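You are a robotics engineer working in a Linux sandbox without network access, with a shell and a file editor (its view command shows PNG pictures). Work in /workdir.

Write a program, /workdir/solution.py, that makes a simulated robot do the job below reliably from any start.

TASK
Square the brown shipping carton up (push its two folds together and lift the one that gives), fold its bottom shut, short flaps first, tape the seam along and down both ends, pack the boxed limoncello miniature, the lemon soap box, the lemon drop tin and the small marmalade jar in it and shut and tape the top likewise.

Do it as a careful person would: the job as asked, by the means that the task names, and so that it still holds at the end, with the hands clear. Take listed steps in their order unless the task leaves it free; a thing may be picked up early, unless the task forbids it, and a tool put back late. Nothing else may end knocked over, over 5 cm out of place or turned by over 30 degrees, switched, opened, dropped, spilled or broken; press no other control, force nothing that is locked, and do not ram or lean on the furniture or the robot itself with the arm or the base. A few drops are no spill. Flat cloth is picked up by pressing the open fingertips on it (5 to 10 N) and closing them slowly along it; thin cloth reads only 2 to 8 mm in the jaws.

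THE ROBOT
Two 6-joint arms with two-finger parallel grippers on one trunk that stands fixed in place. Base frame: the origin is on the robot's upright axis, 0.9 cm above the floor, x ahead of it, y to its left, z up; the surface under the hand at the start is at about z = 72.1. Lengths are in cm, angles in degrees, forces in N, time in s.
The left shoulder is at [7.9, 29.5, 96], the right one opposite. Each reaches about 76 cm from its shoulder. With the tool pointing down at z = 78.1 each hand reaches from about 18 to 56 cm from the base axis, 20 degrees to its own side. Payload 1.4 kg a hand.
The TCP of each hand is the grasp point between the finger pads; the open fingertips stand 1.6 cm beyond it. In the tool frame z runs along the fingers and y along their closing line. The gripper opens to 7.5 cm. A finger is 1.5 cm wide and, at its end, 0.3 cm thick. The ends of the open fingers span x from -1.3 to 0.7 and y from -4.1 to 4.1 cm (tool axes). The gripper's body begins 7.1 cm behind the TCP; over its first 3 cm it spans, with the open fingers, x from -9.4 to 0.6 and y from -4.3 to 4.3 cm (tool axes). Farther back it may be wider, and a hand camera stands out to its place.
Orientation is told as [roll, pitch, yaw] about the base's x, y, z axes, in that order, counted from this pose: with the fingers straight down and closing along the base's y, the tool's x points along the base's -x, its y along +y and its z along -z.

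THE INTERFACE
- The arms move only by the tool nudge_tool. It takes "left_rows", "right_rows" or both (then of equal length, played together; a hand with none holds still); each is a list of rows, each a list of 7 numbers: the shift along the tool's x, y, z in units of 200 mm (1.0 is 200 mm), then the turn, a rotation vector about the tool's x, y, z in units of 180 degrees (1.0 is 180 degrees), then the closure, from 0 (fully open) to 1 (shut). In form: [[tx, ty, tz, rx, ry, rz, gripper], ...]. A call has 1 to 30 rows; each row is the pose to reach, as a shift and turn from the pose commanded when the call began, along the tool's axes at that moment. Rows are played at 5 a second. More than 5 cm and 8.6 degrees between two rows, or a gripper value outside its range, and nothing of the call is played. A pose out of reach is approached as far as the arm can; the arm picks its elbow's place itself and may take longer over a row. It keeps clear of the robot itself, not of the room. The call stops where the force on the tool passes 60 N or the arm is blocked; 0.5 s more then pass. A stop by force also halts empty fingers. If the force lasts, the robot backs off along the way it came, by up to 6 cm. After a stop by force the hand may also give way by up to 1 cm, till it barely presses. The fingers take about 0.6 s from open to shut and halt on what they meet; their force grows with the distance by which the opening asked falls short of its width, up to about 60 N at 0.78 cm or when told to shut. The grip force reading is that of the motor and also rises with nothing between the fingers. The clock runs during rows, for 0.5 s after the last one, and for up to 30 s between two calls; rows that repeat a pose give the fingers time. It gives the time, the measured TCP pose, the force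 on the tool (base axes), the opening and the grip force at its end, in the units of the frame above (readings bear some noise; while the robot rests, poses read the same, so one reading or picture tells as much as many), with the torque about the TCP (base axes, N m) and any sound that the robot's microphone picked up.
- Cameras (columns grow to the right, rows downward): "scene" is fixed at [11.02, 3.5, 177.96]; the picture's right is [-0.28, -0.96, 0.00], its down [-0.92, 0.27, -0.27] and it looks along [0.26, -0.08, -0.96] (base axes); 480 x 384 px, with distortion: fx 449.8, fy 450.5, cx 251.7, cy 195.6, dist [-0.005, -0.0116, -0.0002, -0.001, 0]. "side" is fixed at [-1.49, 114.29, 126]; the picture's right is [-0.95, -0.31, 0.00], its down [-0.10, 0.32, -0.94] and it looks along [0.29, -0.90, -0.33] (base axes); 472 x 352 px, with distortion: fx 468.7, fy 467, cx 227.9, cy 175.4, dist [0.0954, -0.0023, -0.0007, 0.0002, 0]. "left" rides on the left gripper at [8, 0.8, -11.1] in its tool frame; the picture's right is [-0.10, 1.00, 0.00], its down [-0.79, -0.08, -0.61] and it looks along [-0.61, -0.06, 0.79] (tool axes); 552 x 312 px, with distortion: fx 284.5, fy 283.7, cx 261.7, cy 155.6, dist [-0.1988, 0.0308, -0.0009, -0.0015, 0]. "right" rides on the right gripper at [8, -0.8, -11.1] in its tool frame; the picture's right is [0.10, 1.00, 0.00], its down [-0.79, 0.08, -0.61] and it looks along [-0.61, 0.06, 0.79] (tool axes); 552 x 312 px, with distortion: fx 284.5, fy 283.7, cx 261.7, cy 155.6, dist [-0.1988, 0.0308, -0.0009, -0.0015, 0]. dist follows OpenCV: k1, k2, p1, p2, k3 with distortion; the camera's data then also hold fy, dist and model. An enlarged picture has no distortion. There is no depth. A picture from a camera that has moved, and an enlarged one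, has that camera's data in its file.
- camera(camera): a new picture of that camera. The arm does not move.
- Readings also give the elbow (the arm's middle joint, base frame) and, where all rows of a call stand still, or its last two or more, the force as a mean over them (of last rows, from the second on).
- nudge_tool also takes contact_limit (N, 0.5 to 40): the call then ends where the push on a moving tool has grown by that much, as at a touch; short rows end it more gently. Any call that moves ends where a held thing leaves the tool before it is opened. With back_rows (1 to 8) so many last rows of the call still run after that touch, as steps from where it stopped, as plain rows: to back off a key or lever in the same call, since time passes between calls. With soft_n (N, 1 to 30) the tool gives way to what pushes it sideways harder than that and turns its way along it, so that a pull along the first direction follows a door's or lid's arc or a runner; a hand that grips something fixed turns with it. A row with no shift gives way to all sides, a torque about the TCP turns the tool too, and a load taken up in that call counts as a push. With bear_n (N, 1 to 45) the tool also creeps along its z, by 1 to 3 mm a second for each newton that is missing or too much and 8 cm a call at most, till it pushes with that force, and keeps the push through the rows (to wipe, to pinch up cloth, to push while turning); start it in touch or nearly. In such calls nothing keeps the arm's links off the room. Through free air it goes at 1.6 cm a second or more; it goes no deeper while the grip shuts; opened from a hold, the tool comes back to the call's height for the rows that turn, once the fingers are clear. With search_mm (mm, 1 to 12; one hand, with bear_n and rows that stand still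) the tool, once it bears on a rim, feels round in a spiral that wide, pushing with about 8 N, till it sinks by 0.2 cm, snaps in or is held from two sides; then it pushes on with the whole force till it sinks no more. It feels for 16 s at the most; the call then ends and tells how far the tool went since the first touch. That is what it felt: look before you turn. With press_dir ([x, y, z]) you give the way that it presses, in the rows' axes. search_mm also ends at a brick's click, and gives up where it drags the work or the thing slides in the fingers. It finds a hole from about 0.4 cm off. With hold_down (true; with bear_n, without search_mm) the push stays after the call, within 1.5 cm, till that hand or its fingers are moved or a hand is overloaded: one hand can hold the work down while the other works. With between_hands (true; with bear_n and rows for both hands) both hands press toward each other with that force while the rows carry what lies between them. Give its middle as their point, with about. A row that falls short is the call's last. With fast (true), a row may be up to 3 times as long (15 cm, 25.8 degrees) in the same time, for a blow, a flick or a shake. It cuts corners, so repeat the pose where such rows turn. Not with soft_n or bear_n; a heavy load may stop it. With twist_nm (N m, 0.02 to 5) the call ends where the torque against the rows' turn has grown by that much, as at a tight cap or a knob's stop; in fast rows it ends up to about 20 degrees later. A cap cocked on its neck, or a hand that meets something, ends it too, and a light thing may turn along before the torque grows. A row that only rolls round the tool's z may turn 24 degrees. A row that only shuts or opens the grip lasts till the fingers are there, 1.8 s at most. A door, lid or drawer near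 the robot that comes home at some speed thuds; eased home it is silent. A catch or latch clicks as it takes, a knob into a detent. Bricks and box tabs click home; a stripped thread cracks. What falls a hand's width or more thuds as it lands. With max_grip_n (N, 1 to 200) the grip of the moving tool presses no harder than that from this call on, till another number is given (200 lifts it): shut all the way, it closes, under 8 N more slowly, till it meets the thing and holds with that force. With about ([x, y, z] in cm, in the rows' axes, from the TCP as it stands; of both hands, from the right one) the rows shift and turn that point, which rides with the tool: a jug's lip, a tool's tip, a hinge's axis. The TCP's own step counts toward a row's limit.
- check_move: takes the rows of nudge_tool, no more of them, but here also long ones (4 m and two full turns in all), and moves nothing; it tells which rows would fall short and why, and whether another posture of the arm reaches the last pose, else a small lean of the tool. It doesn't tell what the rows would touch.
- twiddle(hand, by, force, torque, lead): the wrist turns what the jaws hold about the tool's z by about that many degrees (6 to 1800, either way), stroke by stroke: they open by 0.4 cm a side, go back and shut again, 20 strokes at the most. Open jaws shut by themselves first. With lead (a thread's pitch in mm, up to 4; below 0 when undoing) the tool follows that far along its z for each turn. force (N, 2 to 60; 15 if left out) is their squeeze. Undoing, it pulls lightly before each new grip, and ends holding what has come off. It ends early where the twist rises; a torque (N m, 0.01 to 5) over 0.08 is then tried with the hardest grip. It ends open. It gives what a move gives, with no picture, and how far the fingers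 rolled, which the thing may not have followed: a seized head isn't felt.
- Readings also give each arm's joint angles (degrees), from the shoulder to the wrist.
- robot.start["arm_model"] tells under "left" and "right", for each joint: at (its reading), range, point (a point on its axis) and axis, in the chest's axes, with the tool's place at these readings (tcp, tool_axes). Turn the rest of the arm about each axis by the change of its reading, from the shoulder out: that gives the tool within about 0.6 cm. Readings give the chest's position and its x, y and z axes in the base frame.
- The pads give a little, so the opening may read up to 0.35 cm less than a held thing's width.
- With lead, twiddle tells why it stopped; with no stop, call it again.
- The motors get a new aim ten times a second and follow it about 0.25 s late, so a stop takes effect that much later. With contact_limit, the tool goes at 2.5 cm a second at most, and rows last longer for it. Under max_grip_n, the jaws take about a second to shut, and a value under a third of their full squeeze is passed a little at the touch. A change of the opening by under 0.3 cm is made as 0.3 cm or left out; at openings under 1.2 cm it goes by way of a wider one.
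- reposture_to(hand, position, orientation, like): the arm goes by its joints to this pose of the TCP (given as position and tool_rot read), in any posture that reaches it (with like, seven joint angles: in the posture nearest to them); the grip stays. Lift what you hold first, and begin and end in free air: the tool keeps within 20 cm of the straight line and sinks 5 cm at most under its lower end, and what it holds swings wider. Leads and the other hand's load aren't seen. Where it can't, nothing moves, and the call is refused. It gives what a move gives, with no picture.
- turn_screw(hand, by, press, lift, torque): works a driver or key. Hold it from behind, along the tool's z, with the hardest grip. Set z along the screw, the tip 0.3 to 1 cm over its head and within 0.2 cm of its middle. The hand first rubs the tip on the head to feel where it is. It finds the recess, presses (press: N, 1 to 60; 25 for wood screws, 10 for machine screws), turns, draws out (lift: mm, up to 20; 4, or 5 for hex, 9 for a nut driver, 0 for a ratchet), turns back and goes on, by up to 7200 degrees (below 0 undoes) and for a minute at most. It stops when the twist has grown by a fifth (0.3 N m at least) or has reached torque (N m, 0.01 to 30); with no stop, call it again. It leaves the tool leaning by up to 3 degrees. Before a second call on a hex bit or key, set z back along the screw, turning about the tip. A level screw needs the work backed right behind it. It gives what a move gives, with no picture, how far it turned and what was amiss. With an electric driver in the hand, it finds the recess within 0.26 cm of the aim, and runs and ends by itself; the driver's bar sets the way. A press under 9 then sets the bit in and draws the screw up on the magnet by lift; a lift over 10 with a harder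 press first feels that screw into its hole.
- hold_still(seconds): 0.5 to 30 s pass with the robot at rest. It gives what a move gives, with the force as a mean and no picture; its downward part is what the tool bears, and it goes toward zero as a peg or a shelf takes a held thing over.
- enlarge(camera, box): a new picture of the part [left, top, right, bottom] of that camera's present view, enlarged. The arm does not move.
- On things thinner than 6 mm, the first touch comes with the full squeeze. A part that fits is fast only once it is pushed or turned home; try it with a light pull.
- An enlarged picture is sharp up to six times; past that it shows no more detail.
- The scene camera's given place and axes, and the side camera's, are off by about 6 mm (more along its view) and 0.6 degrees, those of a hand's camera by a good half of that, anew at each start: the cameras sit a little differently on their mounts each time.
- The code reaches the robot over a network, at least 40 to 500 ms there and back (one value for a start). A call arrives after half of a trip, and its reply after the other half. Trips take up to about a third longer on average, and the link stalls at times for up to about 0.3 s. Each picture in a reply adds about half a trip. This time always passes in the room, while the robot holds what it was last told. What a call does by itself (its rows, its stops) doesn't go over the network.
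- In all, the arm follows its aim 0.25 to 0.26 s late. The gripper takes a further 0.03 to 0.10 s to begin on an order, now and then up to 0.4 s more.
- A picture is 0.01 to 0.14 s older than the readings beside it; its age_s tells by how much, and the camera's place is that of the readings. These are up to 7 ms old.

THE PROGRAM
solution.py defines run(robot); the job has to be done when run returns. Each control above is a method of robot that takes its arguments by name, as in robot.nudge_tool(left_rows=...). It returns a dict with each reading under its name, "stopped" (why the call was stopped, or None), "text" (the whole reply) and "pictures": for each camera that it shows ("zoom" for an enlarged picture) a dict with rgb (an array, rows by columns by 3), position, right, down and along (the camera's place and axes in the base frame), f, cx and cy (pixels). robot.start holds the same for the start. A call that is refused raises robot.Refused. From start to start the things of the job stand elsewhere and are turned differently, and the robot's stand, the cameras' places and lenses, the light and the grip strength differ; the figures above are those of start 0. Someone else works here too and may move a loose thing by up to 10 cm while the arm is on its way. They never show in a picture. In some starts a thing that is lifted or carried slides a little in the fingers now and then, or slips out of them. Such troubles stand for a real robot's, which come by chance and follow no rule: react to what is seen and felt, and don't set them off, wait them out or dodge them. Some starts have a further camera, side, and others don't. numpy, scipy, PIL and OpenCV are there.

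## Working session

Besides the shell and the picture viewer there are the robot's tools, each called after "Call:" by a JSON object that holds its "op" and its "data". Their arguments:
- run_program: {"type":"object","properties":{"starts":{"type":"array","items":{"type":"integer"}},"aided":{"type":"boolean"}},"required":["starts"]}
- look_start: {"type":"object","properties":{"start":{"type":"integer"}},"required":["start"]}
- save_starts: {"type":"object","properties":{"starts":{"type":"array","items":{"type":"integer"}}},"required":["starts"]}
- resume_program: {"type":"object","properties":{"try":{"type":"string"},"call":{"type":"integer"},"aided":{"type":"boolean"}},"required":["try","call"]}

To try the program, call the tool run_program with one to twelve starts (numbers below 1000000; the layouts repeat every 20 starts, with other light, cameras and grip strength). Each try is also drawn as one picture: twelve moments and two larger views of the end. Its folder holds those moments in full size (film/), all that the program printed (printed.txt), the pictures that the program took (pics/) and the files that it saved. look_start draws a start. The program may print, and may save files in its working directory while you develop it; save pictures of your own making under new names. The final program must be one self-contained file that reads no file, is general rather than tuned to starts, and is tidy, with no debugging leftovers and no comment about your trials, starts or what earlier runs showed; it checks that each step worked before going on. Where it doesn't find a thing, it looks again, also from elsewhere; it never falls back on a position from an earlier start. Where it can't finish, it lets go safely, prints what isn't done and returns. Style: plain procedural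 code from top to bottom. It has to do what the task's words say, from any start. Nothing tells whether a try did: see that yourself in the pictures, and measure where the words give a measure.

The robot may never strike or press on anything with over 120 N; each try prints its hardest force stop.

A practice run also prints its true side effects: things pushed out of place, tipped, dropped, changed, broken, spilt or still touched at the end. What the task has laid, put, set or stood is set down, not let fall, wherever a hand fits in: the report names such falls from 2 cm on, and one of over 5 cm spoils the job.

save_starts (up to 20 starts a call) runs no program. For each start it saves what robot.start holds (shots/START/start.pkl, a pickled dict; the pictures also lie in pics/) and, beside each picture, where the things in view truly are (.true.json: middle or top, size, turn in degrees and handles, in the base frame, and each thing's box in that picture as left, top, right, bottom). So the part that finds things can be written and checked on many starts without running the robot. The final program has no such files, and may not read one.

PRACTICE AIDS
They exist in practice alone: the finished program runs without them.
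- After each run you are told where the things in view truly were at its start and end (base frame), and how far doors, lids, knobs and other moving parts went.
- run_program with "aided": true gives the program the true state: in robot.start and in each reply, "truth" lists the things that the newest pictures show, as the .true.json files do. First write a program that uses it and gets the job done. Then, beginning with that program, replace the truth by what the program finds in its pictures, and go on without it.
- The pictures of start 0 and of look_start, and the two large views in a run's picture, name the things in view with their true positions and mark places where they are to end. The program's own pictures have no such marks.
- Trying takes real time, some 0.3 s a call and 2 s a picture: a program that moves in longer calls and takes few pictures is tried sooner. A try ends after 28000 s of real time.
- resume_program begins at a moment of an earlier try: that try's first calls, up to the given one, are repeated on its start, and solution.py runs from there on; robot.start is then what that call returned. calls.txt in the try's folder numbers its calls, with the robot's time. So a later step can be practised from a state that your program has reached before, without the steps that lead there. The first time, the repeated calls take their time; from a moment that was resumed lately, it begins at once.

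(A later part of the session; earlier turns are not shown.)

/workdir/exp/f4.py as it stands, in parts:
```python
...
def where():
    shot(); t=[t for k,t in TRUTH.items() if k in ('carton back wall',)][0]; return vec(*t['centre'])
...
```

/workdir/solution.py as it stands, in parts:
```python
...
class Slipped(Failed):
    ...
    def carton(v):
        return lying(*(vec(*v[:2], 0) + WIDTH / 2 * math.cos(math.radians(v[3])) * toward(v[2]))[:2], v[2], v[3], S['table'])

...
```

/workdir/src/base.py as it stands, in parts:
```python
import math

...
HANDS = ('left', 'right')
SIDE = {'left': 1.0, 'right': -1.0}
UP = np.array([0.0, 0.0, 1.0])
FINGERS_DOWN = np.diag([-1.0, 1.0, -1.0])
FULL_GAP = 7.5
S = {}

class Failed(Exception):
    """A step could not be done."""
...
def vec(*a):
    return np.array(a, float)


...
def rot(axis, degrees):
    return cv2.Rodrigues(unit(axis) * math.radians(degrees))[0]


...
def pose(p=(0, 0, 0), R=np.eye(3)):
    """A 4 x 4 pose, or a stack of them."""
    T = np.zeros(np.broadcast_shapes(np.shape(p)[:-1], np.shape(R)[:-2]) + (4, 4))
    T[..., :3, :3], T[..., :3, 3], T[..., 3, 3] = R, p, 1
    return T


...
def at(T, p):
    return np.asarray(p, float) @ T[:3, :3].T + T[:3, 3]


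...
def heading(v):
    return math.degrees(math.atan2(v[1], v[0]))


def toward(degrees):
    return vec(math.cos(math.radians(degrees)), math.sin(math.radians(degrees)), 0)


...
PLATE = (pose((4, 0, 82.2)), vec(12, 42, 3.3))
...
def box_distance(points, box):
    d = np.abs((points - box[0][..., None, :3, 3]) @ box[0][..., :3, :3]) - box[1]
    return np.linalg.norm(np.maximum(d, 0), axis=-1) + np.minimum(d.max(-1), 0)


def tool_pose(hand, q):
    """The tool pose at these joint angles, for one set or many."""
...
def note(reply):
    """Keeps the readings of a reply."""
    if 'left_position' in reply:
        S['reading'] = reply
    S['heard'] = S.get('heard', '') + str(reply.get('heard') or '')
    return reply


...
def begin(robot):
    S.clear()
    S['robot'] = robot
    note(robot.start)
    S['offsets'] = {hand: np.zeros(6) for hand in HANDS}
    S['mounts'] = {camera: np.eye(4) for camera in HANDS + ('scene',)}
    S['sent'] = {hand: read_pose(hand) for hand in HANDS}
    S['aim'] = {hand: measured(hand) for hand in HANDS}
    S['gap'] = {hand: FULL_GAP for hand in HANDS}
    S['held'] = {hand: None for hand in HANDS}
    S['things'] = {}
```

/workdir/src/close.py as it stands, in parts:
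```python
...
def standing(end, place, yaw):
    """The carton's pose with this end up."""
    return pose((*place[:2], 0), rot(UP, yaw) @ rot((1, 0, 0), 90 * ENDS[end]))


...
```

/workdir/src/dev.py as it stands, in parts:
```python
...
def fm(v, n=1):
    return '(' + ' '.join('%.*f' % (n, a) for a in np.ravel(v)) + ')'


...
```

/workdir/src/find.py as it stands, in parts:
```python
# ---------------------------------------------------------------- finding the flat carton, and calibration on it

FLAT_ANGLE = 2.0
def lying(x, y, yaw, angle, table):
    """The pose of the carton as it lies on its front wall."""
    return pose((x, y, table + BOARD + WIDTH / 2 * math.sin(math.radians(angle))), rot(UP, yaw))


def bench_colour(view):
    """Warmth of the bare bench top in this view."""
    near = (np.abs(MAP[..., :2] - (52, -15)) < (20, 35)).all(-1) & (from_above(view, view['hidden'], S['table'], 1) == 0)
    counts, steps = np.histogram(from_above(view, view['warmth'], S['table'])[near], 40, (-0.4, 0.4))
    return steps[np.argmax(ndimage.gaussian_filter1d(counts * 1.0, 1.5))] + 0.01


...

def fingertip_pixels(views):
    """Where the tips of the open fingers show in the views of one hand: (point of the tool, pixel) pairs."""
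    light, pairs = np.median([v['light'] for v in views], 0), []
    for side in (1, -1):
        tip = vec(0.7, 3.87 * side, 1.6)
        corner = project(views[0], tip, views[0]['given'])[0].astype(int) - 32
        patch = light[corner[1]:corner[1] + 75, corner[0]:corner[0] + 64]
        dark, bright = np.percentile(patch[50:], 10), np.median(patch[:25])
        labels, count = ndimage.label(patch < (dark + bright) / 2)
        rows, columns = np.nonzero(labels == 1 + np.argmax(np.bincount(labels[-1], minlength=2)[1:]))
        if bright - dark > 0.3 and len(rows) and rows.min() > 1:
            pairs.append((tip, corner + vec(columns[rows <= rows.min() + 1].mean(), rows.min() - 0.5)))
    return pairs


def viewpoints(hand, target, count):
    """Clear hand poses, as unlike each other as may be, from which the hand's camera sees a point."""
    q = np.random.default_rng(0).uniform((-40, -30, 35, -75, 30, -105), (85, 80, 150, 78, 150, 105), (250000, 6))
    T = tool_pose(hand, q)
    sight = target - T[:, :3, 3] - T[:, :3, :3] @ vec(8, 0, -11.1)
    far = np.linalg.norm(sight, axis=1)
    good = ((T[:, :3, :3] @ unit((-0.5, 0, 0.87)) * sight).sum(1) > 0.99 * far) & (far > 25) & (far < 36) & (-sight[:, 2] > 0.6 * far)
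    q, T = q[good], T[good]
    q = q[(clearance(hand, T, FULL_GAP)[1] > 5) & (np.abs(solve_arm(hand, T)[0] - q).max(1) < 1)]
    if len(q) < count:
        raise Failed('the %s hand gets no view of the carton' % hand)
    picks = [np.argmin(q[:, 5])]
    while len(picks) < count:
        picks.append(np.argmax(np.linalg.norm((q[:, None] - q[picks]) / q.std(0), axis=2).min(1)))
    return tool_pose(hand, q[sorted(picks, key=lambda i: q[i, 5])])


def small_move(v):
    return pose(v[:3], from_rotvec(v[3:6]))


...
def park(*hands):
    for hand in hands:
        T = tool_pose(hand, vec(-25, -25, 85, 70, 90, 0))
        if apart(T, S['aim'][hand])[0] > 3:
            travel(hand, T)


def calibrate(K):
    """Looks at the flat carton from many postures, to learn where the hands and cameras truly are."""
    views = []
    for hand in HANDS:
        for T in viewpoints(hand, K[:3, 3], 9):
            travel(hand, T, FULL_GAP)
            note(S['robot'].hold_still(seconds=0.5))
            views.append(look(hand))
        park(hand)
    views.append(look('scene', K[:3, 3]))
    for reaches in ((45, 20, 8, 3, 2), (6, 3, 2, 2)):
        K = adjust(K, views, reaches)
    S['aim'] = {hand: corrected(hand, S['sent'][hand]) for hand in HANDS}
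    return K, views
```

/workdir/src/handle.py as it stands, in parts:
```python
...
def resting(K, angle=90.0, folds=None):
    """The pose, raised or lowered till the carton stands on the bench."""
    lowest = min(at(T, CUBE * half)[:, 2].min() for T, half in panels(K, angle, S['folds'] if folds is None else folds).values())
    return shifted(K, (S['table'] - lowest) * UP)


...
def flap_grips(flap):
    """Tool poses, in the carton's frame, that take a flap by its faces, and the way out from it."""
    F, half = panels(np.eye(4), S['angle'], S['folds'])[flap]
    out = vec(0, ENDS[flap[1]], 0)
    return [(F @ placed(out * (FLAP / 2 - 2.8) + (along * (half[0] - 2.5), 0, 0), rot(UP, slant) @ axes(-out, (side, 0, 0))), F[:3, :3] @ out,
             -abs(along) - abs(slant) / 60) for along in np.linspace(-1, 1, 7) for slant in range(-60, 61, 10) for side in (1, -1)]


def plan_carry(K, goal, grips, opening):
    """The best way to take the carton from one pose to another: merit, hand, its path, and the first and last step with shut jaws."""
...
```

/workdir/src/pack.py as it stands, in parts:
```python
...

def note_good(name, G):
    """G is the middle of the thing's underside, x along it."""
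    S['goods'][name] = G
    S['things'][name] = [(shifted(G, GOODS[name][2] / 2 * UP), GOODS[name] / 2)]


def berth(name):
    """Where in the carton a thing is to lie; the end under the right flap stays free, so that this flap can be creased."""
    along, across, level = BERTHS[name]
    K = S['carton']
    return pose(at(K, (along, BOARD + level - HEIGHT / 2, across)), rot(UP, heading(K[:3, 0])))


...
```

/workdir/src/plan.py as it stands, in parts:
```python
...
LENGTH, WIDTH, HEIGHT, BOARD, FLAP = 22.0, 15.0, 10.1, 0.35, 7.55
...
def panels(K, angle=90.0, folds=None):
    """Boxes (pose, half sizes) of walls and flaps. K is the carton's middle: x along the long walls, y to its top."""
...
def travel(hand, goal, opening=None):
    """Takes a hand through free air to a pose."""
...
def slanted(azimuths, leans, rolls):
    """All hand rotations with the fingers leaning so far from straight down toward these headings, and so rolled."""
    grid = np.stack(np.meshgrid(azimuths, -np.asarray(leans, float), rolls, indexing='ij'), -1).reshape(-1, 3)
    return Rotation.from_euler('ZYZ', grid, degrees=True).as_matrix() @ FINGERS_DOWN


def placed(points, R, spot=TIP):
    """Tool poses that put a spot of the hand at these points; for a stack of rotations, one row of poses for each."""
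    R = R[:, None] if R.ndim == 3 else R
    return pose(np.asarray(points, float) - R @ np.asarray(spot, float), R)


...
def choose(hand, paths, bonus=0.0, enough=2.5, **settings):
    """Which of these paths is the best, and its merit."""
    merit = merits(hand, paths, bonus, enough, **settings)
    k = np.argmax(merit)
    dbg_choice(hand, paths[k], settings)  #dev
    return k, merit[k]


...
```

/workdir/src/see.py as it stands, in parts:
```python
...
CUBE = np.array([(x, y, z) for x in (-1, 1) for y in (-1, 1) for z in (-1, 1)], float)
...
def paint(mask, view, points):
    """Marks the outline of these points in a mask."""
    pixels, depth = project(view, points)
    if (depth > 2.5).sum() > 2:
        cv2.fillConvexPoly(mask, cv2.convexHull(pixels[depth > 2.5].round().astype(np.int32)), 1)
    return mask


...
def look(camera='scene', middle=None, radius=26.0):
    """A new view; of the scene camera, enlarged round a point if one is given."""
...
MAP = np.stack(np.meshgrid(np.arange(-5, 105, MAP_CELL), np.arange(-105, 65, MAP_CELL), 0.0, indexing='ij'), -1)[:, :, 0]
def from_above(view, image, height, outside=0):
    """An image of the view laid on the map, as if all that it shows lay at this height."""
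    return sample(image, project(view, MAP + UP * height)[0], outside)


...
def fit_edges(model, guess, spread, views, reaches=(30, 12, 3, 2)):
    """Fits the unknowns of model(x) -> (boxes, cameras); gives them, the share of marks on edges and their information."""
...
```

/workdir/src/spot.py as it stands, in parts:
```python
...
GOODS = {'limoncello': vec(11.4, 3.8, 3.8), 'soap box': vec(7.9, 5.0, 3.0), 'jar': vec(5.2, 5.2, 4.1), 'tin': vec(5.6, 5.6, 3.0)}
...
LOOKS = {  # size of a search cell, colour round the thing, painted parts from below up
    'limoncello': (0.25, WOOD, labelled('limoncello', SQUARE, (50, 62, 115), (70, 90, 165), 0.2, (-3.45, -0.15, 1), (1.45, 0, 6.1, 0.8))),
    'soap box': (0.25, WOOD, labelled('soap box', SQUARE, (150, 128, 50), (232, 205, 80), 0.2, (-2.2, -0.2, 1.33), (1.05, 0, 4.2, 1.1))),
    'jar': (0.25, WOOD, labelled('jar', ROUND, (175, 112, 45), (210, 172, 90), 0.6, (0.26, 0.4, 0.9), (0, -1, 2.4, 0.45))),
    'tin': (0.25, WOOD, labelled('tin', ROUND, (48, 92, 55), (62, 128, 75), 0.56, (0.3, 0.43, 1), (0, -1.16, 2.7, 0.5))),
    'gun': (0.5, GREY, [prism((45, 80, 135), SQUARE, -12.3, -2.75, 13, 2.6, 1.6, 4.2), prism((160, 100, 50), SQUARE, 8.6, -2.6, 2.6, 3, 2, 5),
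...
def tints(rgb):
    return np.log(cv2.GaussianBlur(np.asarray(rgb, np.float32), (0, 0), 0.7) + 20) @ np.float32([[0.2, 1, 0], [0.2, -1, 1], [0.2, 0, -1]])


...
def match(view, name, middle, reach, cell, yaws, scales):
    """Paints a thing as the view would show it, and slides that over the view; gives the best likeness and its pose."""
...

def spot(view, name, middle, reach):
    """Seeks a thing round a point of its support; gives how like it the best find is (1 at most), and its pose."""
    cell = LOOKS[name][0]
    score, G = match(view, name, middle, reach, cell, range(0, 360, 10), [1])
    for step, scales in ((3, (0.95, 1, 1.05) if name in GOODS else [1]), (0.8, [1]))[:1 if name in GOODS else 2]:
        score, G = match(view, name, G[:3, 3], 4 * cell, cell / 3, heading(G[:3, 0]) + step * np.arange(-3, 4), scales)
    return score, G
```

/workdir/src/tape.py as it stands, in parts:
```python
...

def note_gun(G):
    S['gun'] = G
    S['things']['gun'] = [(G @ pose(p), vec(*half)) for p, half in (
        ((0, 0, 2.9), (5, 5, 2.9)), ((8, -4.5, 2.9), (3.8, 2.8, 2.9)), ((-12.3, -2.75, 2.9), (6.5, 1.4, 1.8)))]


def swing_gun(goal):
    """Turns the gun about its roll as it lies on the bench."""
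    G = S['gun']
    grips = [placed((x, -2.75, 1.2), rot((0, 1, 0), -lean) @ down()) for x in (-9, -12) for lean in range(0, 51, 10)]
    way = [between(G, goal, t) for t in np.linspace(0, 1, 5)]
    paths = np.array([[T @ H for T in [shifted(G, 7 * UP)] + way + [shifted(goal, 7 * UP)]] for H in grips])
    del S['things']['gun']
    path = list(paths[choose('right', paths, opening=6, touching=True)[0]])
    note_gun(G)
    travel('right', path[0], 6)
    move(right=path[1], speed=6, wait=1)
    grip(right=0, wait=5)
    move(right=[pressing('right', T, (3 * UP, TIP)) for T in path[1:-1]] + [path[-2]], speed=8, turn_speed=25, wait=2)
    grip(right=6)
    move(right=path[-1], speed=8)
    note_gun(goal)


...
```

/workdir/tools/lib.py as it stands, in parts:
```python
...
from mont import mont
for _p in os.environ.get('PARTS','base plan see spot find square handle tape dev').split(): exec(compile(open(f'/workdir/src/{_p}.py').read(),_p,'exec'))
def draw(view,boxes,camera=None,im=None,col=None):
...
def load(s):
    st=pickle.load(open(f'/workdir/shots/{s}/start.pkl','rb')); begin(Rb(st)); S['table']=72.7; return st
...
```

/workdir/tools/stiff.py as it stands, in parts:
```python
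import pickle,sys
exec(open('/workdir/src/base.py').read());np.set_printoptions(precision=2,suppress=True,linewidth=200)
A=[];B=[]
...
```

View /workdir/view/a.png

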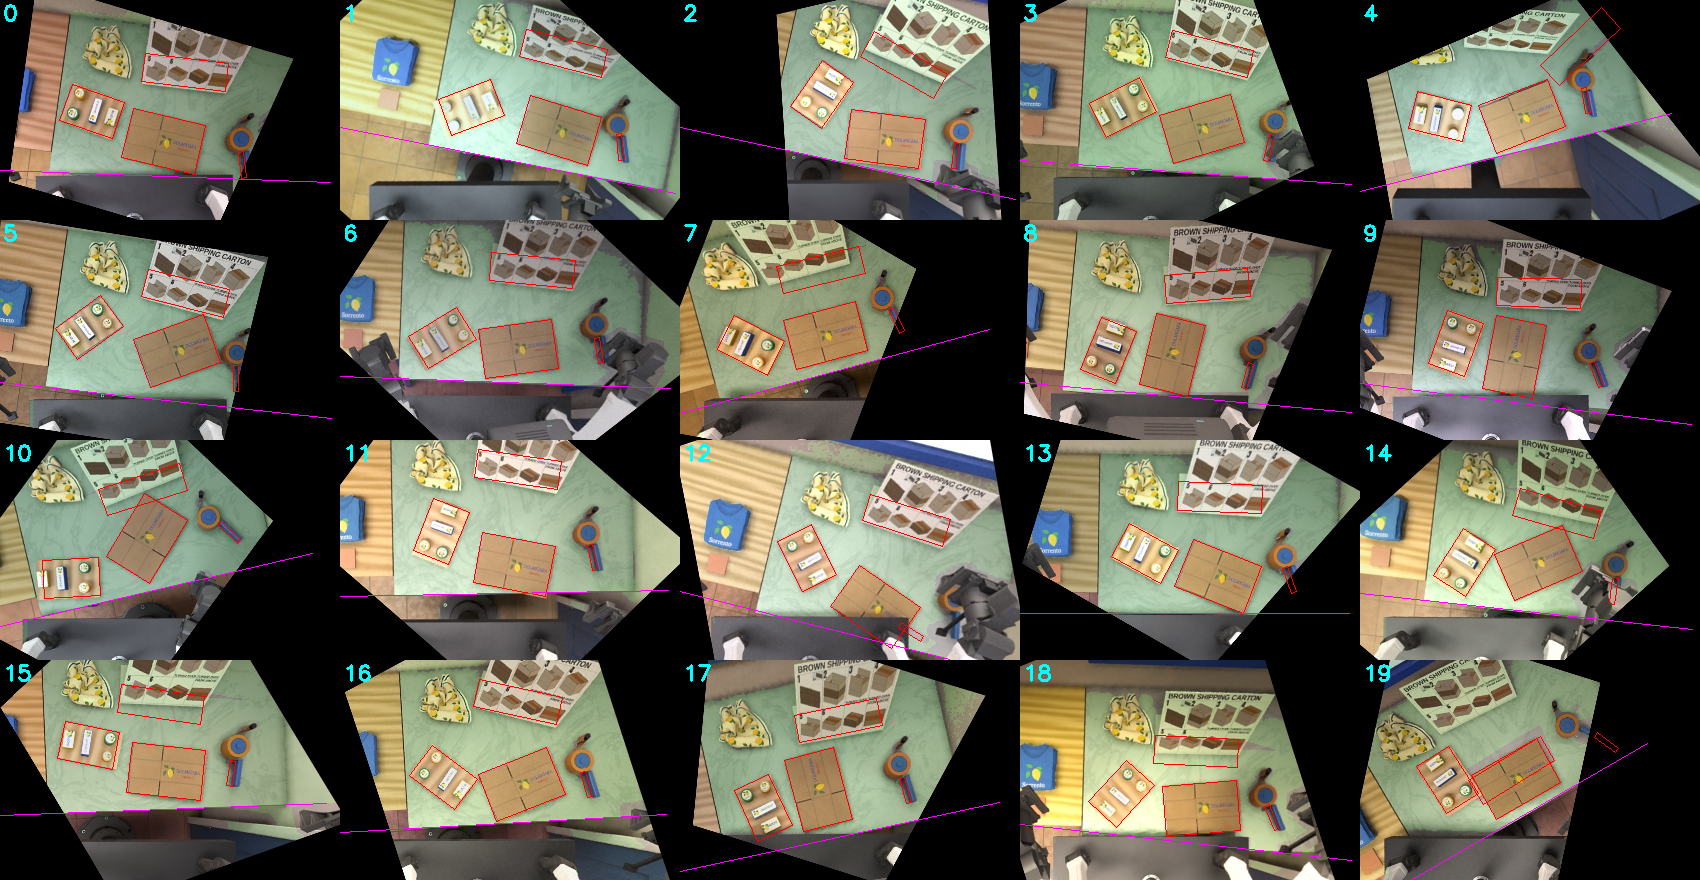

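```bash
cd /workdir; ls runs/*/ck_over.pkl runs/*/ck_open.pkl; f=$(ls runs/*/ck_over.pkl | tail -1); cat $(dirname $f)/printed.txt | cut -c1-220; cat exp/e11.py exp/e12.py; ls runs | tr '\n' ' '
```

```text
runs/021_start15/ck_open.pkl
runs/023_start15/ck_over.pkl
runs/024_start15/ck_over.pkl
runs/025_start15/ck_open.pkl
runs/025_start15/ck_over.pkl
   lying [ 51.5 -19.   71.9] [-97.7   2. ] share 0.83
   choose left 35 free 0.4 room 6 z [-0.07 -0.5  -0.87] q [ 28.  77.  39.  53.  62. -67.]
   choose right 88 free 4.5 room 12 z [ 0.08  0.57 -0.82] q [  2.  39.  76.  58.  56. -79.]
[98] free carton (51.5 -20.5 75.6) e az -99 z -0.00 fz 0.00 nz 1.00 ang 25.3  
   lying [ 51.5 -20.   75.2] [-98.7  27.9] share 0.89
CHECKPOINT open call 101 clock 211.4
   choose left 376 free 2.7 room 57 z [ 0.67 -0.37 -0.64] q [ 63.  61.  92. -18. 115. -51.]
[104] pinned carton (51.7 -20.6 75.6) e az -98 z 0.00 fz -0.00 nz 1.00 ang 25.2  
 r (10.9 -2.3 12.2)(0 -1 -1) [107] 95 carton (53.1 -12.9 79.8) e az -97 z 0.00 fz 0.00 nz 1.00 ang 94.3  
[108] free carton (52.3 -19.1 77.3) e az -97 z -0.00 fz -0.00 nz 1.00 ang 40.7  
[110] 95 held carton (53.1 -12.8 79.8) e az -97 z -0.00 fz -0.00 nz 1.00 ang 94.7  
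[111] free carton (52.3 -19.0 77.3) e az -97 z -0.00 fz -0.00 nz 1.00 ang 40.8  
[112] later carton (52.3 -19.0 77.3) e az -97 z -0.00 fz -0.00 nz 1.00 ang 40.8  
CHECKPOINT pinned call 113 clock 284.3
 r (5.2 -2.0 11.3)(0 -1 1) [115] 120 carton (53.5 -9.7 78.9) e az -97 z -0.00 fz 0.00 nz 1.00 ang 119.8  
[117] free carton (52.6 -16.8 79.1) e az -97 z 0.00 fz -0.00 nz 1.00 ang 62.9  
 r (2.2 -2.2 9.2)(-3 -3 4) [118] 140 carton (53.7 -8.1 77.7) e az -97 z 0.00 fz 0.00 nz 1.00 ang 135.0  rb=2
[120] free carton (53.0 -14.2 79.8) e az -97 z -0.00 fz -0.00 nz 1.00 ang 84.1  rb=2
 r (1.0 -1.5 9.2)(-4 -5 11) [121] 150 carton (54.0 -7.0 77.7) e az -94 z 0.00 fz -0.00 nz 1.00 ang 135.0  rb=2
[123] free carton (53.6 -12.3 79.9) e az -94 z 0.00 fz 0.00 nz 1.00 ang 89.8  rb=2
CHECKPOINT over call 124 clock 316.9
#use base plan see find square dev
def run(robot):
    robot=dev_begin(robot,STATE); S['whole']=look()
    C=bench_frame(); note_carton(lying(*at(C,(0,1,0))[:2],heading(C[:3,0])+3,90,S['table']),90); C=see_lying(90,3)
    def back(a,r=5): return at(C,(7.5,-5.05-r*math.cos(math.radians(a))-0.5*math.sin(math.radians(a)),15.5-r*math.sin(math.radians(a))+0.5*math.cos(math.radians(a))))
    def right(a,r=5): return at(C,(11.2-r*math.sin(math.radians(a))+0.5*math.cos(math.radians(a)),-4.7-r*math.cos(math.radians(a))-0.5*math.sin(math.radians(a)),10))
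    for fn,az,leans in ((right,np.arange(0,41,10),(50,55,60)),(back,np.arange(-20,41,10),(60,65,70))):
        turns=slanted(heading(C[:3,1])+az,leans,range(-90,91,15))
        R=turns[choose('right',placed([fn(a) for a in (-20,45,90,140)],turns),boxes=[],opening=0.1)[0]]
        travel('right',placed(fn(-25),R),0.1)
        for a in (30,60,90,120,145) if fn is right else (45,90,120):
            move(right=[placed(fn(b),R) for b in np.linspace(max(0,a-75),a,5)],speed=6,wait=2); dbg('', 'right', TIP, C, end=' '); true_carton(str(a))
            if a>100: shot()
            move(right=[placed(fn(b),R) for b in np.linspace(a,max(-20,a-90),5)],speed=8,wait=2); true_carton('free')
        shot()
        S['folds']=true_carton()[2]; note_carton(S['carton'],90)
#use base plan see find square handle dev
def run(robot):
    robot=dev_begin(robot,STATE); S['whole']=look()
    C=bench_frame(); note_carton(lying(*at(C,(0,1,0))[:2],heading(C[:3,0])+3,90,S['table']),90)
    T=measured('left'); move(left=[T,shifted(T,1.5*UP-3*C[:3,1]),shifted(T,5*UP-5*C[:3,1])],speed=6)
    K=see_carton()
    goal=pose((44,-17,0),rot(UP,-90)@rot((1,0,0),-90))
    any(turn_over(goal) for _ in range(6)); true_carton('stood'); checkpoint('stood')
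002_start5 003_start1 004_start2 005_start3 006_start19 007_start5 008_start2 009_start3 010_start3 011_start4 012_start15 013_start15 014_start15 015_start15 016_start15 017_start15 018_start15 019_start11 019_start15 019_start5 020_start15 021_start15 022_start15 023_start15 024_start15 025_start15 026_start15 027_start15 028_start15 029_start15 030_start15 031_start15 032_start15 033_start15 034_start15 035_start15 036_start15 037_start15 038_start15 039_start15 040_start15 041_start15 042_start15 043_start15 044_start15 045_start15 046_start15 047_start15 048_start15 049_start15 050_start15 051_start15 052_start15 053_start15 054_start15 055_start15 056_start15 057_start15 058_start15 059_start15 060_start15 061_start15 062_start15 063_start15 064_start15 065_start15 066_start15 068_start0 068_start1 068_start10 068_start11 068_start2 068_start3 068_start4 068_start5 068_start6 068_start7 068_start8 068_start9 069_start12 069_start13 069_start14 069_start15 069_start16 069_start17 069_start18 069_start19 
```

View /workdir/runs/025_start15/film.png

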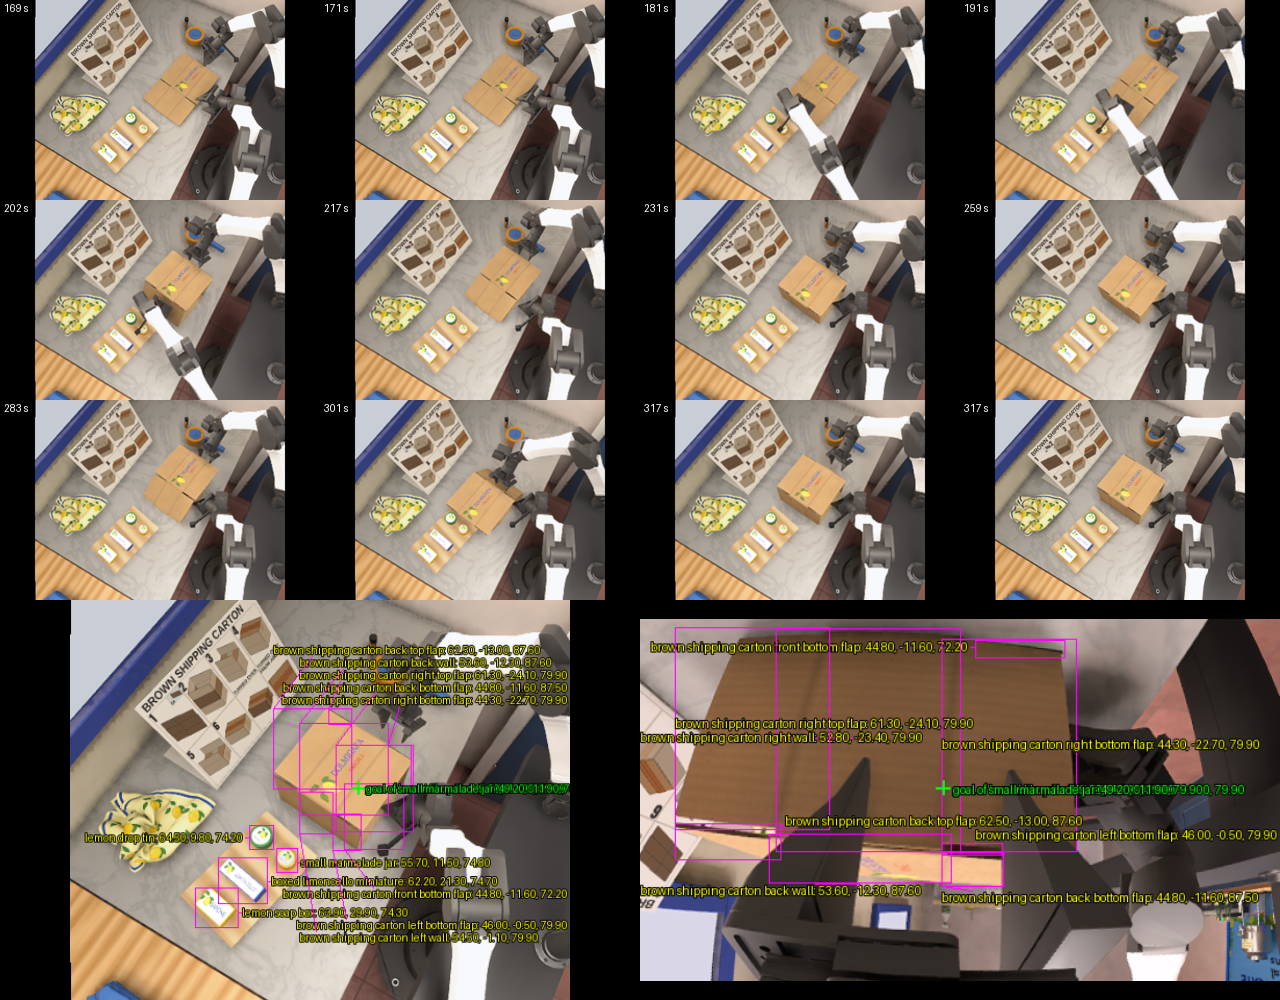

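```bash
cd /workdir; for r in 020 021 022 023; do echo == $r; cat runs/${r}_start15/printed.txt | cut -c1-170 | head -24; done
```

```text
== 020
[0] start carton (48.8 -19.1 72.6) e az -96 z 0.00 fz -0.00 nz 1.00 ang 2.0  
true table 72.0
   calibrated on 19 of 19 tips 4 cost 60 table 71.58 [-2.1  0.1 -0.7  3.8 -0.6 -1.5  0.8 -1.4  1.1 -2.  -0.5  0.9]
   calibrated on 19 of 19 tips 4 cost 82 table 71.34 [-1.7  0.1 -0.1  2.8 -0.5 -1.7  0.2 -0.5  0.6 -1.8 -0.5  1. ]
carton error [-0.03  0.38 -0.7 ]
CHECKPOINT cal call 61 clock 123.4
   choose left 15 free 4.2 room 41 z [ 0.   -0.34 -0.94] q [ 56.  59.  75.  29.  79. -32.]
left (33, -12) above 0.81 touch 0.41 (-2 4 4)
   choose left 17 free 4.2 room 45 z [ 0.   -0.34 -0.94] q [ 33.  56.  81.  32.  73. -55.]
left (45, 3) above 0.99 touch 0.19 (-3 2 4)
   choose right 18 free 3.9 room 34 z [ 0.29 -0.5  -0.82] q [ 24.  30. 140.   6. 125.  83.]
right (33, -25) above 0.76 touch 0.34 (-4 1 13)
   choose right 19 free 4.2 room 64 z [ 0.34  0.   -0.94] q [-15.  47. 101.  13.  85. -14.]
right (48, -41) above 0.90 touch -0.10 (-2 1 3)
   choose right 8 free 2.1 room 33 z [ 0.57  0.   -0.82] q [ 9. 65. 68. 12. 95.  7.]
right (64, -22) above 0.93 touch -0.23 (-0 -0 1)
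== 021
   choose left 24 free 2.0 room 42 z [ 0.78 -0.08 -0.62] q [ 66.  65.  75.   8. 133. -43.]
table l (1.91 -14.25 0.63)(-1 4 5)
up l (1.95 -13.40 1.54)(-1 1 0)
in l (2.08 -12.22 1.46)(-2 4 2)
in l (2.10 -10.24 1.02)(-0 1 1)
press l (2.31 -10.43 0.71)(-1 1 5)
   lying [ 51.1 -19.3  71.9] [-98.8   2. ] share 0.87
   choose right 60 free 3.7 room 42 z [ 0.35  0.63 -0.69] q [-21.  40.  98.  34.  45.  -3.]
under r (26.12 -2.67 0.14)(1 -6 2)
lifted r (25.36 -2.56 4.18)(1 -3 -2)
[79] lifted carton (50.4 -19.2 77.5) e az -97 z 0.00 fz 0.38 nz 0.93 ang 3.4  bb=1
   lying [ 51.4 -18.9  72.2] [-97.9   3.8] share 0.87
[82] cracked carton (51.3 -19.5 72.6) e az -98 z -0.00 fz 0.00 nz 1.00 ang 2.0  
CHECKPOINT crack call 83 clock 170.4
   choose left 137 free 2.3 room 19 z [ 0.28 -0.31 -0.91] q [26. 69. 56. 31. 81. 25.]
   choose right 53 free 4.7 room 42 z [ 0.34  0.64 -0.69] q [-5. 36. 90. 32. 49. 16.]
 l (-12.4 -0.2 -0.1)(1 -2 5)  r (24.7 0.3 0.1)(-2 -6 1) [87]  carton (51.7 -18.5 72.6) e az -97 z 0.00 fz 0.00 nz 1.00 ang 2.0  
 l (-12.4 -0.2 -0.1)(0 -0 6)  r (24.5 1.2 0.2)(2 -9 -2) [88]  carton (52.2 -18.6 72.7) e az -96 z 0.00 fz -0.00 nz 1.00 ang 2.0  
 l (-12.4 -0.2 -0.1)(-0 1 6)  r (24.3 1.9 1.7)(-1 -11 0) [89]  carton (52.5 -18.6 73.5) e az -95 z 0.04 fz 0.00 nz 1.00 ang 2.0  
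 l (-12.5 -0.2 -0.1)(-0 1 5)  r (23.9 2.6 5.0)(0 -12 0) [90]  carton (52.9 -18.4 75.1) e az -93 z 0.14 fz 0.00 nz 0.99 ang 2.0  
 l (-12.5 -0.3 -0.1)(-2 2 7)  r (22.3 2.8 8.3)(-3 -7 6) [91]  carton (53.1 -17.9 77.4) e az -93 z 0.26 fz -0.00 nz 0.97 ang 2.0  
 l (-12.5 -0.3 -0.1)(-0 0 4)  r (15.6 0.6 12.1)(-1 -6 1) [92]  carton (52.5 -16.4 81.1) e az -95 z 0.46 fz 0.00 nz 0.89 ang 2.0  
 l (-12.5 -0.2 -0.1)(0 -0 4)  r (14.8 2.5 13.9)(3 -13 6) [93]  carton (53.2 -15.9 82.0) e az -93 z 0.51 fz -0.01 nz 0.86 ang 2.0  
   lying [ 51.8 -19.2  75.5] [-97.3  30.2] share 0.22
== 022
   lying [ 51.4 -19.   71.9] [-97.7   2. ] share 0.85
   choose left 74 free -0.2 room 8 z [-0.09 -0.64 -0.77] q [ 24.  76.  42.  48.  52. -69.]
   choose right 63 free 4.5 room 12 z [ 0.08  0.57 -0.82] q [ -20.   58.   78.   52.   56. -105.]
 l (-12.4 0.0 0.2)(6 6 4)  r (25.6 0.2 0.2)(-2 -8 -0) [90] 8 carton (51.4 -18.4 72.7) e az -99 z 0.00 fz -0.00 nz 1.00 ang 2.0  
 l (-12.5 0.1 0.2)(5 6 5)  r (25.4 -0.0 1.8)(-1 -9 -1) [91] 8 carton (51.5 -18.4 73.5) e az -99 z 0.04 fz 0.00 nz 1.00 ang 2.0  
 l (-12.3 0.1 0.2)(4 11 7)  r (25.1 0.2 0.5)(-2 -14 0) [92] 14 carton (51.5 -18.3 72.8) e az -99 z 0.01 fz 0.00 nz 1.00 ang 2.0  
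 l (-12.4 0.1 0.2)(6 11 7)  r (25.1 -0.3 2.0)(-1 -13 -1) [93] 14 carton (51.6 -18.2 73.5) e az -99 z 0.05 fz -0.00 nz 1.00 ang 2.1  
 l (-12.3 0.1 0.2)(1 18 9)  r (24.7 0.1 0.4)(-4 -19 1) [95] 20 carton (51.6 -18.1 72.7) e az -99 z -0.00 fz -0.00 nz 1.00 ang 2.6  
 l (-12.4 0.1 0.2)(0 18 10)  r (24.4 -0.2 2.4)(-3 -18 1) [96] 20 carton (51.6 -17.9 73.8) e az -99 z 0.00 fz 0.00 nz 1.00 ang 10.7  
== 023
   lying [ 51.5 -19.   71.9] [-97.7   2. ] share 0.83
   choose left 35 free 0.4 room 6 z [-0.07 -0.5  -0.87] q [ 28.  77.  39.  53.  62. -67.]
   choose right 88 free 4.5 room 12 z [ 0.08  0.57 -0.82] q [  2.  39.  76.  58.  56. -79.]
 l (-11.9 -0.8 0.5)(8 14 9)  r (24.8 -1.1 0.2)(-2 -19 0) [90] 2 carton (51.5 -18.2 72.6) e az -99 z 0.00 fz -0.00 nz 1.00 ang 2.0  
 l (-11.9 -0.8 0.4)(3 18 12)  r (24.7 -1.2 1.3)(-2 -20 1) [91] 8 carton (51.5 -18.2 73.2) e az -99 z -0.00 fz -0.00 nz 1.00 ang 6.2  
 l (-12.3 -0.8 0.4)(-1 13 9)  r (24.8 -1.4 2.7)(-2 -13 0) [92] 14 carton (51.5 -18.1 73.9) e az -99 z -0.00 fz -0.00 nz 1.00 ang 11.5  
 l (-12.5 -0.8 0.5)(1 9 7)  r (24.7 -1.3 4.9)(-5 -7 1) [93] 22 carton (51.6 -17.9 75.0) e az -99 z 0.06 fz 0.00 nz 1.00 ang 11.7  
 l (-12.8 -0.7 0.5)(4 6 7)  r (24.0 -0.5 7.8)(-1 -9 1) [94] 35 carton (51.8 -17.5 76.4) e az -98 z 0.14 fz 0.00 nz 0.99 ang 11.6  
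 l (-13.8 -0.7 0.5)(-0 8 7)  r (22.3 -0.4 10.8)(-3 -9 3) [95] 50 carton (52.1 -16.2 77.9) e az -98 z 0.22 fz -0.00 nz 0.98 ang 11.6  
 l (-14.7 -0.5 0.5)(1 7 9)  r (20.5 0.0 13.3)(0 -11 3) [96] 65 carton (52.5 -14.8 79.1) e az -98 z 0.29 fz -0.00 nz 0.96 ang 11.7  
[98] free carton (51.0 -19.5 72.6) e az -99 z -0.00 fz 0.00 nz 1.00 ang 2.0  
   lying [ 51.  -18.7  72.4] [-99.9   5.8] share 0.87
 r (9.9 -2.4 12.7)(-1 1 -0) [106] 95 carton (52.2 -19.2 72.6) e az -99 z -0.00 fz 0.00 nz 1.00 ang 2.0  
[107] free carton (52.2 -19.2 72.6) e az -99 z -0.00 fz 0.00 nz 1.00 ang 2.0  
[109] 95 held carton (52.2 -19.2 72.6) e az -99 z -0.00 fz 0.00 nz 1.00 ang 2.0  
[110] free carton (52.2 -19.2 72.6) e az -99 z -0.00 fz 0.00 nz 1.00 ang 2.0  
[111] later carton (52.2 -19.3 72.6) e az -99 z -0.00 fz 0.00 nz 1.00 ang 2.0  
CHECKPOINT pinned call 112 clock 279.3
 r (4.6 -2.2 11.3)(-2 1 -1) [114] 120 carton (52.2 -19.3 72.6) e az -99 z -0.00 fz 0.00 nz 1.00 ang 2.0  
[116] free carton (52.2 -19.3 72.6) e az -99 z -0.00 fz 0.00 nz 1.00 ang 2.0  
 r (1.1 -2.2 8.5)(-2 -1 0) [117] 140 carton (52.2 -19.3 72.6) e az -99 z -0.00 fz 0.00 nz 1.00 ang 2.0  
[119] free carton (52.2 -19.3 72.6) e az -99 z -0.00 fz 0.00 nz 1.00 ang 2.0  
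 r (-0.2 -2.1 6.9)(-2 -0 2) [120] 150 carton (52.2 -19.3 72.6) e az -99 z -0.00 fz 0.00 nz 1.00 ang 2.0  
[122] free carton (52.2 -19.3 72.6) e az -99 z -0.00 fz 0.00 nz 1.00 ang 2.0  
```

```bash
cd /workdir; python3 - <<'E'
p='/workdir/src/spot.py'; s=open(p).read()
a=s.index('def spot(')
s=s[:a]+'''def spot(view, name, middles, reach, yaws=range(0, 360, 10)):
    """Seeks a thing round points of its support; gives how like it the best find is (1 at most), and its pose."""
    cell = LOOKS[name][0]
    score, G = max((match(view, name, middle, reach, cell, yaws, [1]) for middle in middles), key=lambda find: find[0])
    for step, scales in [(3, (0.95, 1, 1.05))] if name in GOODS else [(3, [1]), (0.8, [1])]:
        score, G = match(view, name, G[:3, 3], 4 * cell, cell / 3, heading(G[:3, 0]) + step * np.arange(-3, 4), scales)
    return score, G
'''
open(p,'w').write(s)

p='/workdir/src/find.py'; s=open(p).read()
a=s.index('def bench_colour'); b=s.index('def fingertip_pixels')
s=s[:a]+s[b:]
s=s.replace("finding the flat carton, and calibration on it","calibration on the flat carton")
s=s.replace("""    if len(q) < count:
        raise Failed('the %s hand gets no view of the carton' % hand)
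    picks""","""    if len(q) < count:
        return tool_pose(hand, q)
    picks""")
s=s.replace('''def calibrate(K):
    """Looks at the flat carton from many postures, to learn where the hands and cameras truly are."""
    views = []''','''def calibrate():
    """Looks at the flat carton from many postures, to learn where the hands and cameras truly are."""
    K, views = S['carton'], []''')
s=s.replace("""            travel(hand, T, FULL_GAP)
            note(S['robot'].hold_still(seconds=0.5))
            views.append(look(hand))""","""            views.append(look_from(hand, T))""")
s=s.replace("def small_move","""def look_from(hand, T):
    travel(hand, T, FULL_GAP)
    note(S['robot'].hold_still(seconds=0.5))
    return look(hand)


def small_move""")
s=s.replace("    return K, views\n","    note_carton(K, FLAT_ANGLE)\n")
open(p,'w').write(s)

p='/workdir/src/pack.py'; s=open(p).read()
a=s.index('GOODS = '); b=s.index('BERTHS'); s=s[:a]+s[b:]
a=s.index('def note_good'); b=s.index('def berth'); s=s[:a]+s[b:]
s=s.replace("S['goods'][name]","S['poses'][name]").replace('note_good(','note_thing(')
open(p,'w').write(s)
p='/workdir/src/tape.py'; s=open(p).read()
a=s.index('def note_gun'); b=s.index('def swing_gun'); s=s[:a]+s[b:]
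s=s.replace("S['gun']","S['poses']['gun']").replace('note_gun(',"note_thing('gun', ")
open(p,'w').write(s)
p='/workdir/src/base.py'; s=open(p).read()
s=s.replace("    S['things'] = {}\n","    S['things'], S['poses'], S['folds'], S['table'] = {}, {}, {}, BENCH_HEIGHT\n").replace("FULL_GAP = 7.5\n","FULL_GAP, BENCH_HEIGHT = 7.5, 72.6\n")
open(p,'w').write(s)
E
cat > src/survey.py <<'E'
# ---------------------------------------------------------------- what is where

BULK = {'gun': [((0, 0, 2.9), (5, 5, 2.9)), ((8, -4.5, 2.9), (3.8, 2.8, 2.9)), ((-12.3, -2.75, 2.9), (6.5, 1.4, 1.8))],
        'board': [((0, 0, 0), (9.5, 14, 0.85))], 'leaflet': [((0, 10, 3), (21, 10, 3)), ((0, 12, 10), (21, 8, 4)), ((0, 13, 20), (21, 5, 7))],
        **{name: [(size * UP / 2, size / 2)] for name, size in GOODS.items()}}
ALIKE = {'flat carton': 0.45, 'gun': 0.55, **dict.fromkeys(GOODS, 0.58)}


def note_carton(K, angle, folds=None):
    S['carton'], S['angle'] = K, angle
    S['folds'] = S['folds'] if folds is None else folds
    S['things']['carton'] = list(panels(K, angle, S['folds']).values())


def note_thing(name, G):
    """G is the thing's pose on what it lies on."""
    S['poses'][name] = G
    S['things'][name] = [(G @ pose(middle), vec(*half)) for middle, half in BULK[name]]


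def boxes_but(*names):
    return [box for name, thing in S['things'].items() if name not in names for box in thing]


def on_bench(p):
    return vec(*p[:2], S['table'])


def underlay(p):
    """The point of the board or else of the bench that lies under a point."""
    p = on_bench(p)
    return p + sum(box[1] * UP for box in S['things'].get('board', ()) if box_distance(p, box) < 0)


def views_on(middle, radius):
    """Views of a place, one after the other: the scene camera's, then those of the hands from several sides."""
    park(*HANDS)
    yield look('scene', middle, radius)
    for hand in sorted(HANDS, key=lambda h: -SIDE[h] * middle[1]):
        for T in viewpoints(hand, middle, 3):
            yield look_from(hand, T)
        park(hand)


def seek(name, middle, reach, views=()):
    """The pose of a thing that is within reach of a point; where these views don't show it, new ones are taken."""
    for view in itertools.chain(views, views_on(middle, reach + 6)):
        score, G = spot(view, name, [middle], reach)
        if S.get('verbose'): print('   seek', name, view['owner'], '%.2f' % score, fm(G[:3, 3]), '%.0f' % heading(G[:3, 0]))  #dev
        if score > ALIKE[name]:
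            return G
    raise Failed('the %s is not to be seen' % name)


def see_flat_carton(middle, reach, height_spread=0.01):
    """Finds the flat carton; its size in the picture tells the bench's height."""
    G = seek('flat carton', middle, reach)
    park(*HANDS)
    view = look('scene', G[:3, 3])
    found = fit_edges(lambda v: (list(panels(lying(*v[:3], FLAT_ANGLE, v[3]), FLAT_ANGLE).values()), [view['pose']]),
                      (*G[:2, 3], heading(G[:3, 0]), S['table']), (1, 1, 3, height_spread), [view], (20, 8, 3, 2))[0]
    S['table'] = found[3]
    note_carton(lying(*found[:3], FLAT_ANGLE, found[3]), FLAT_ANGLE)


def see_bench_edge(view):
    """The line that best parts the grey bench top from what is in front of it: its normal and distance."""
    seen = from_above(view, view['hidden'], S['table'], 1) == 0
    tint = from_above(view, tints(view['rgb']), S['table'])
    tint -= np.median(tint[seen & (np.abs(MAP[..., :2] - (52, -30)) < (18, 35)).all(-1)], 0)
    grey = (np.abs(tint[..., 1:].sum(-1)) < 0.15) & (np.abs(tint[..., 1]) < 0.08) & (tint[..., 0] > -0.25)
    near = (np.abs(MAP[..., :2] - (25, -22)) < (25, 42)).all(-1)
    votes, lines = np.where(seen, 2.0 * grey - 1, -0.02)[near], []
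    for yaw in range(-40, 41):
        counts, steps = np.histogram(MAP[near] @ -toward(yaw), 160, (-80, 0), weights=votes)
        lines.append((counts.cumsum().max(), yaw, -steps[1 + counts.cumsum().argmax()]))
    return toward(max(lines)[1]), max(lines)[2]


def survey():
    """Finds all that lies round the flat carton."""
    park(*HANDS)
    view, middle = look(), on_bench(S['carton'][:3, 3])
    for box in S['things']['carton']:
        paint(view['hidden'], view, at(box[0], CUBE * box[1]))
    score, G = spot(view, 'leaflet', [on_bench((x, y)) for x in (58, 74, 90) for y in range(-52, 30, 16)], 12, range(-140, -39, 8))
    if S.get('verbose'): print('   leaflet %.2f' % score, fm(G[:3, 3]), '%.0f' % heading(G[:3, 0]))  #dev
    if score > 0.3:
        note_thing('leaflet', G)
    note_thing('gun', seek('gun', middle - (0, 35, 0), 42, [view]))
    beside = seek('soap box', middle + (0, 35, 0.85), 38, [view])[:3, 3]
    views = [look('scene', beside, 30)]
    for name in GOODS:
        note_thing(name, seek(name, beside, 27, views))
        paint(view['hidden'], view, at(S['poses'][name], 1.2 * LOOKS[name][2][0][1]))
    note_thing('board', spot(view, 'board', [on_bench(np.mean([S['poses'][name][:3, 3] for name in GOODS], 0))], 9)[1])
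    paint(view['hidden'], view, at(S['poses']['board'], LOOKS['board'][2][0][1]))
    S['edge'] = see_bench_edge(view)


def outline(low, high, z=0.5):
    """Points along the sides of a rectangle."""
    return np.array([(x, y, z) for i, x in enumerate(np.linspace(low[0], high[0], 11)) for k, y in enumerate(np.linspace(low[1], high[1], 9))
                     if i in (0, 10) or k in (0, 8)])


def room_for(places, points, overhang, *ignored):
    """How far these points of a thing keep from the other things, and from hanging so far over the bench's edge, at each place."""
    points = places[..., None, :3, 3] + points @ np.swapaxes(places[..., :3, :3], -1, -2)
    free = points @ S['edge'][0] - S['edge'][1] + overhang
    for box in boxes_but(*ignored) + [PLATE]:
        free = np.minimum(free, box_distance(points, box))
    return free.min(-1)


def bench_places(xs, ys, yaws):
    grid = np.stack(np.meshgrid(xs, ys, S['table'], yaws, indexing='ij'), -1).reshape(-1, 4)
    return pose(grid[:, :3], Rotation.from_euler('z', grid[:, 3:], degrees=True).as_matrix())
E
sed -i 's/^import math$/import itertools\nimport math/' src/base.py
cat > src/square.py <<'E'
# ---------------------------------------------------------------- squaring the carton

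PUSH_GAP = 6
FLAT_OUTLINE = outline((-LENGTH / 2, -HEIGHT / 2 - FLAP), (LENGTH / 2 + WIDTH, HEIGHT / 2 + FLAP))


def bench_frame():
    """The pose, on the bench, of the middle of the wall that the carton lies on."""
    C = S['carton'] @ pose((-WIDTH / 2 * math.cos(math.radians(S['angle'])), 0, 0))
    return pose(on_bench(C[:3, 3]), C[:3, :3])


def opened(C, angle):
    return C @ pose(fold_place(angle, WIDTH / 2) - (LENGTH / 2, 0, -BOARD)), angle, {}


def fold_place(angle, reach=WIDTH):
    """A point of the wall that rises as the carton opens."""
    return vec(LENGTH / 2 + reach * math.cos(math.radians(angle)), 0, reach * math.sin(math.radians(angle)))


def squaring_hands(C):
    """How well the hands can square the carton here, and their rotations: to stop the left fold, push the right one, pin a flap."""
    jobs = (('left', [(-11.8, -1, 0)], slanted([0], (30, 35, 40, 45), [0]), PUSH_GAP, []),
            ('right', [(28, -1, 0.3), fold_place(60), fold_place(135, 13)], slanted([180], (35, 40, 45, 50), [0]), PUSH_GAP, []),
            ('left', [(2, -15, 3), (2, -11.3, 0.4)], slanted(range(10, 91, 10), (45, 50, 55, 60), range(-90, 91, 15)), 0.1,
             list(panels(*opened(C, 22)).values())))
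    merit, turns = [], []
    for hand, points, R, opening, boxes in jobs:
        k, best = choose(hand, C @ placed(points, R), -R[:, 2, 2], 1.5, opening=opening, boxes=boxes_but('carton') + boxes, touching=True, partner=False)
        merit.append(best)
        turns.append(R[k])
    return merit, turns
E
cat > /tmp/a.py <<'E'
import os; os.environ['PARTS']='base plan see spot find survey square handle tape close pack dev'
exec(open('/workdir/tools/lib.py').read())
load(15)
for yaw in (-115,-100,-85,-70):
  print('yaw',yaw)
  for x in (50,45,40,35):
    print(x,end=': ')
    for y in (-5,-12,-19,-26,-33):
        C=pose((x,y,S['table']),rot(UP,yaw)); m,_=squaring_hands(C)
        note_carton(*opened(C,90)); K=S['carton']
        c=plan_carry(K,resting(standing('bottom',(43,y-4),-75)),flap_grips(('back','bottom')),6.5)
        print(fm(np.maximum(m,-9),0),'%4.1f%s'%(max(c[0],-9),c[1][0]),end=' | ')
    print()
E
sed -i "s/'base plan see spot find square handle tape dev'/'base plan see spot find survey square handle tape close pack dev'/" tools/lib.py
time python3 /tmp/a.py
```

```text
yaw -115
50: (-9 3 3)  0.5l | (-9 3 3)  0.1l | (-9 3 3)  0.2r | (-9 2 3)  0.9r | (-9 -9 3)  0.9r | 
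45: (3 3 2) -0.2l | (3 3 2) -0.0l | (-9 3 2) -0.1r | (-9 -9 2)  0.7r | (-9 -9 2)  0.7r | 
40: (3 3 -2) -2.5r | (3 3 -2) -0.9l | (3 -9 -2) -0.8r | (-9 -9 -2) -0.5r | (-9 -9 -2) -0.7r | 
35: (3 -7 -5) -9.0r | (3 -7 -5) -8.4r | (3 -9 -5) -6.0l | (3 -9 -5) -7.1r | (-9 -9 -5) -6.9r | 
yaw -100
50: (3 3 3)  0.6l | (3 3 3)  0.2l | (2 -9 3)  0.2r | (-9 -9 3)  0.8r | (-9 -9 2)  0.0r | 
45: (3 3 2)  0.5l | (3 3 2) -0.0l | (3 -9 2)  0.1r | (2 -9 2)  0.5r | (-9 -9 1) -0.2r | 
40: (3 3 -2) -5.1l | (3 2 -2) -4.0l | (3 -9 -2) -3.8l | (3 -9 -2) -4.2l | (2 -9 -3) -6.6r | 
35: (3 3 -6) -9.0r | (3 -9 -6) -9.0r | (3 -9 -6) -9.0r | (3 -9 -6) -9.0r | (3 -9 -6) -9.0r | 
yaw -85
50: (3 2 3)  1.0l | (3 -9 3)  0.4l | (3 -9 3)  0.0r | (3 -9 2) -0.7r | (-9 -9 1) -0.9r | 
45: (3 2 2)  0.5l | (3 -9 2)  0.2l | (3 -9 2) -0.1r | (3 -9 1) -2.8r | (2 -9 -2) -4.2r | 
40: (3 2 -4) -6.9l | (3 -9 -4) -7.3l | (3 -9 -4) -7.8l | (3 -9 -4) -8.7l | (3 -9 -4) -9.0r | 
35: (3 -9 -9) -9.0l | (3 -9 -9) -9.0l | (3 -9 -9) -9.0l | (3 -9 -9) -9.0l | (3 -9 -9) -9.0r | 
yaw -70
50: (3 -9 3)  1.0l | (3 -9 3)  0.4l | (3 -9 2) -0.2l | (3 -9 1) -0.4r | (2 -9 -9)  0.4r | 
45: (3 -9 2)  0.4l | (3 -9 2)  0.2l | (3 -9 1) -0.4l | (3 -9 -2) -1.1r | (3 -9 -7)  0.1r | 
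40: (3 -9 -3) -4.6l | (3 -9 -3) -4.9l | (3 -9 -3) -9.0r | (3 -9 -5) -9.0r | (3 -9 -6) -1.5r | 
35: (3 -9 -9) -9.0l | (3 -9 -9) -9.0l | (3 -9 -9) -9.0l | (3 -9 -9) -9.0l | (3 -9 -9) -9.0r | 
real	0m13.019s
user	0m12.586s
sys	0m0.450s
```

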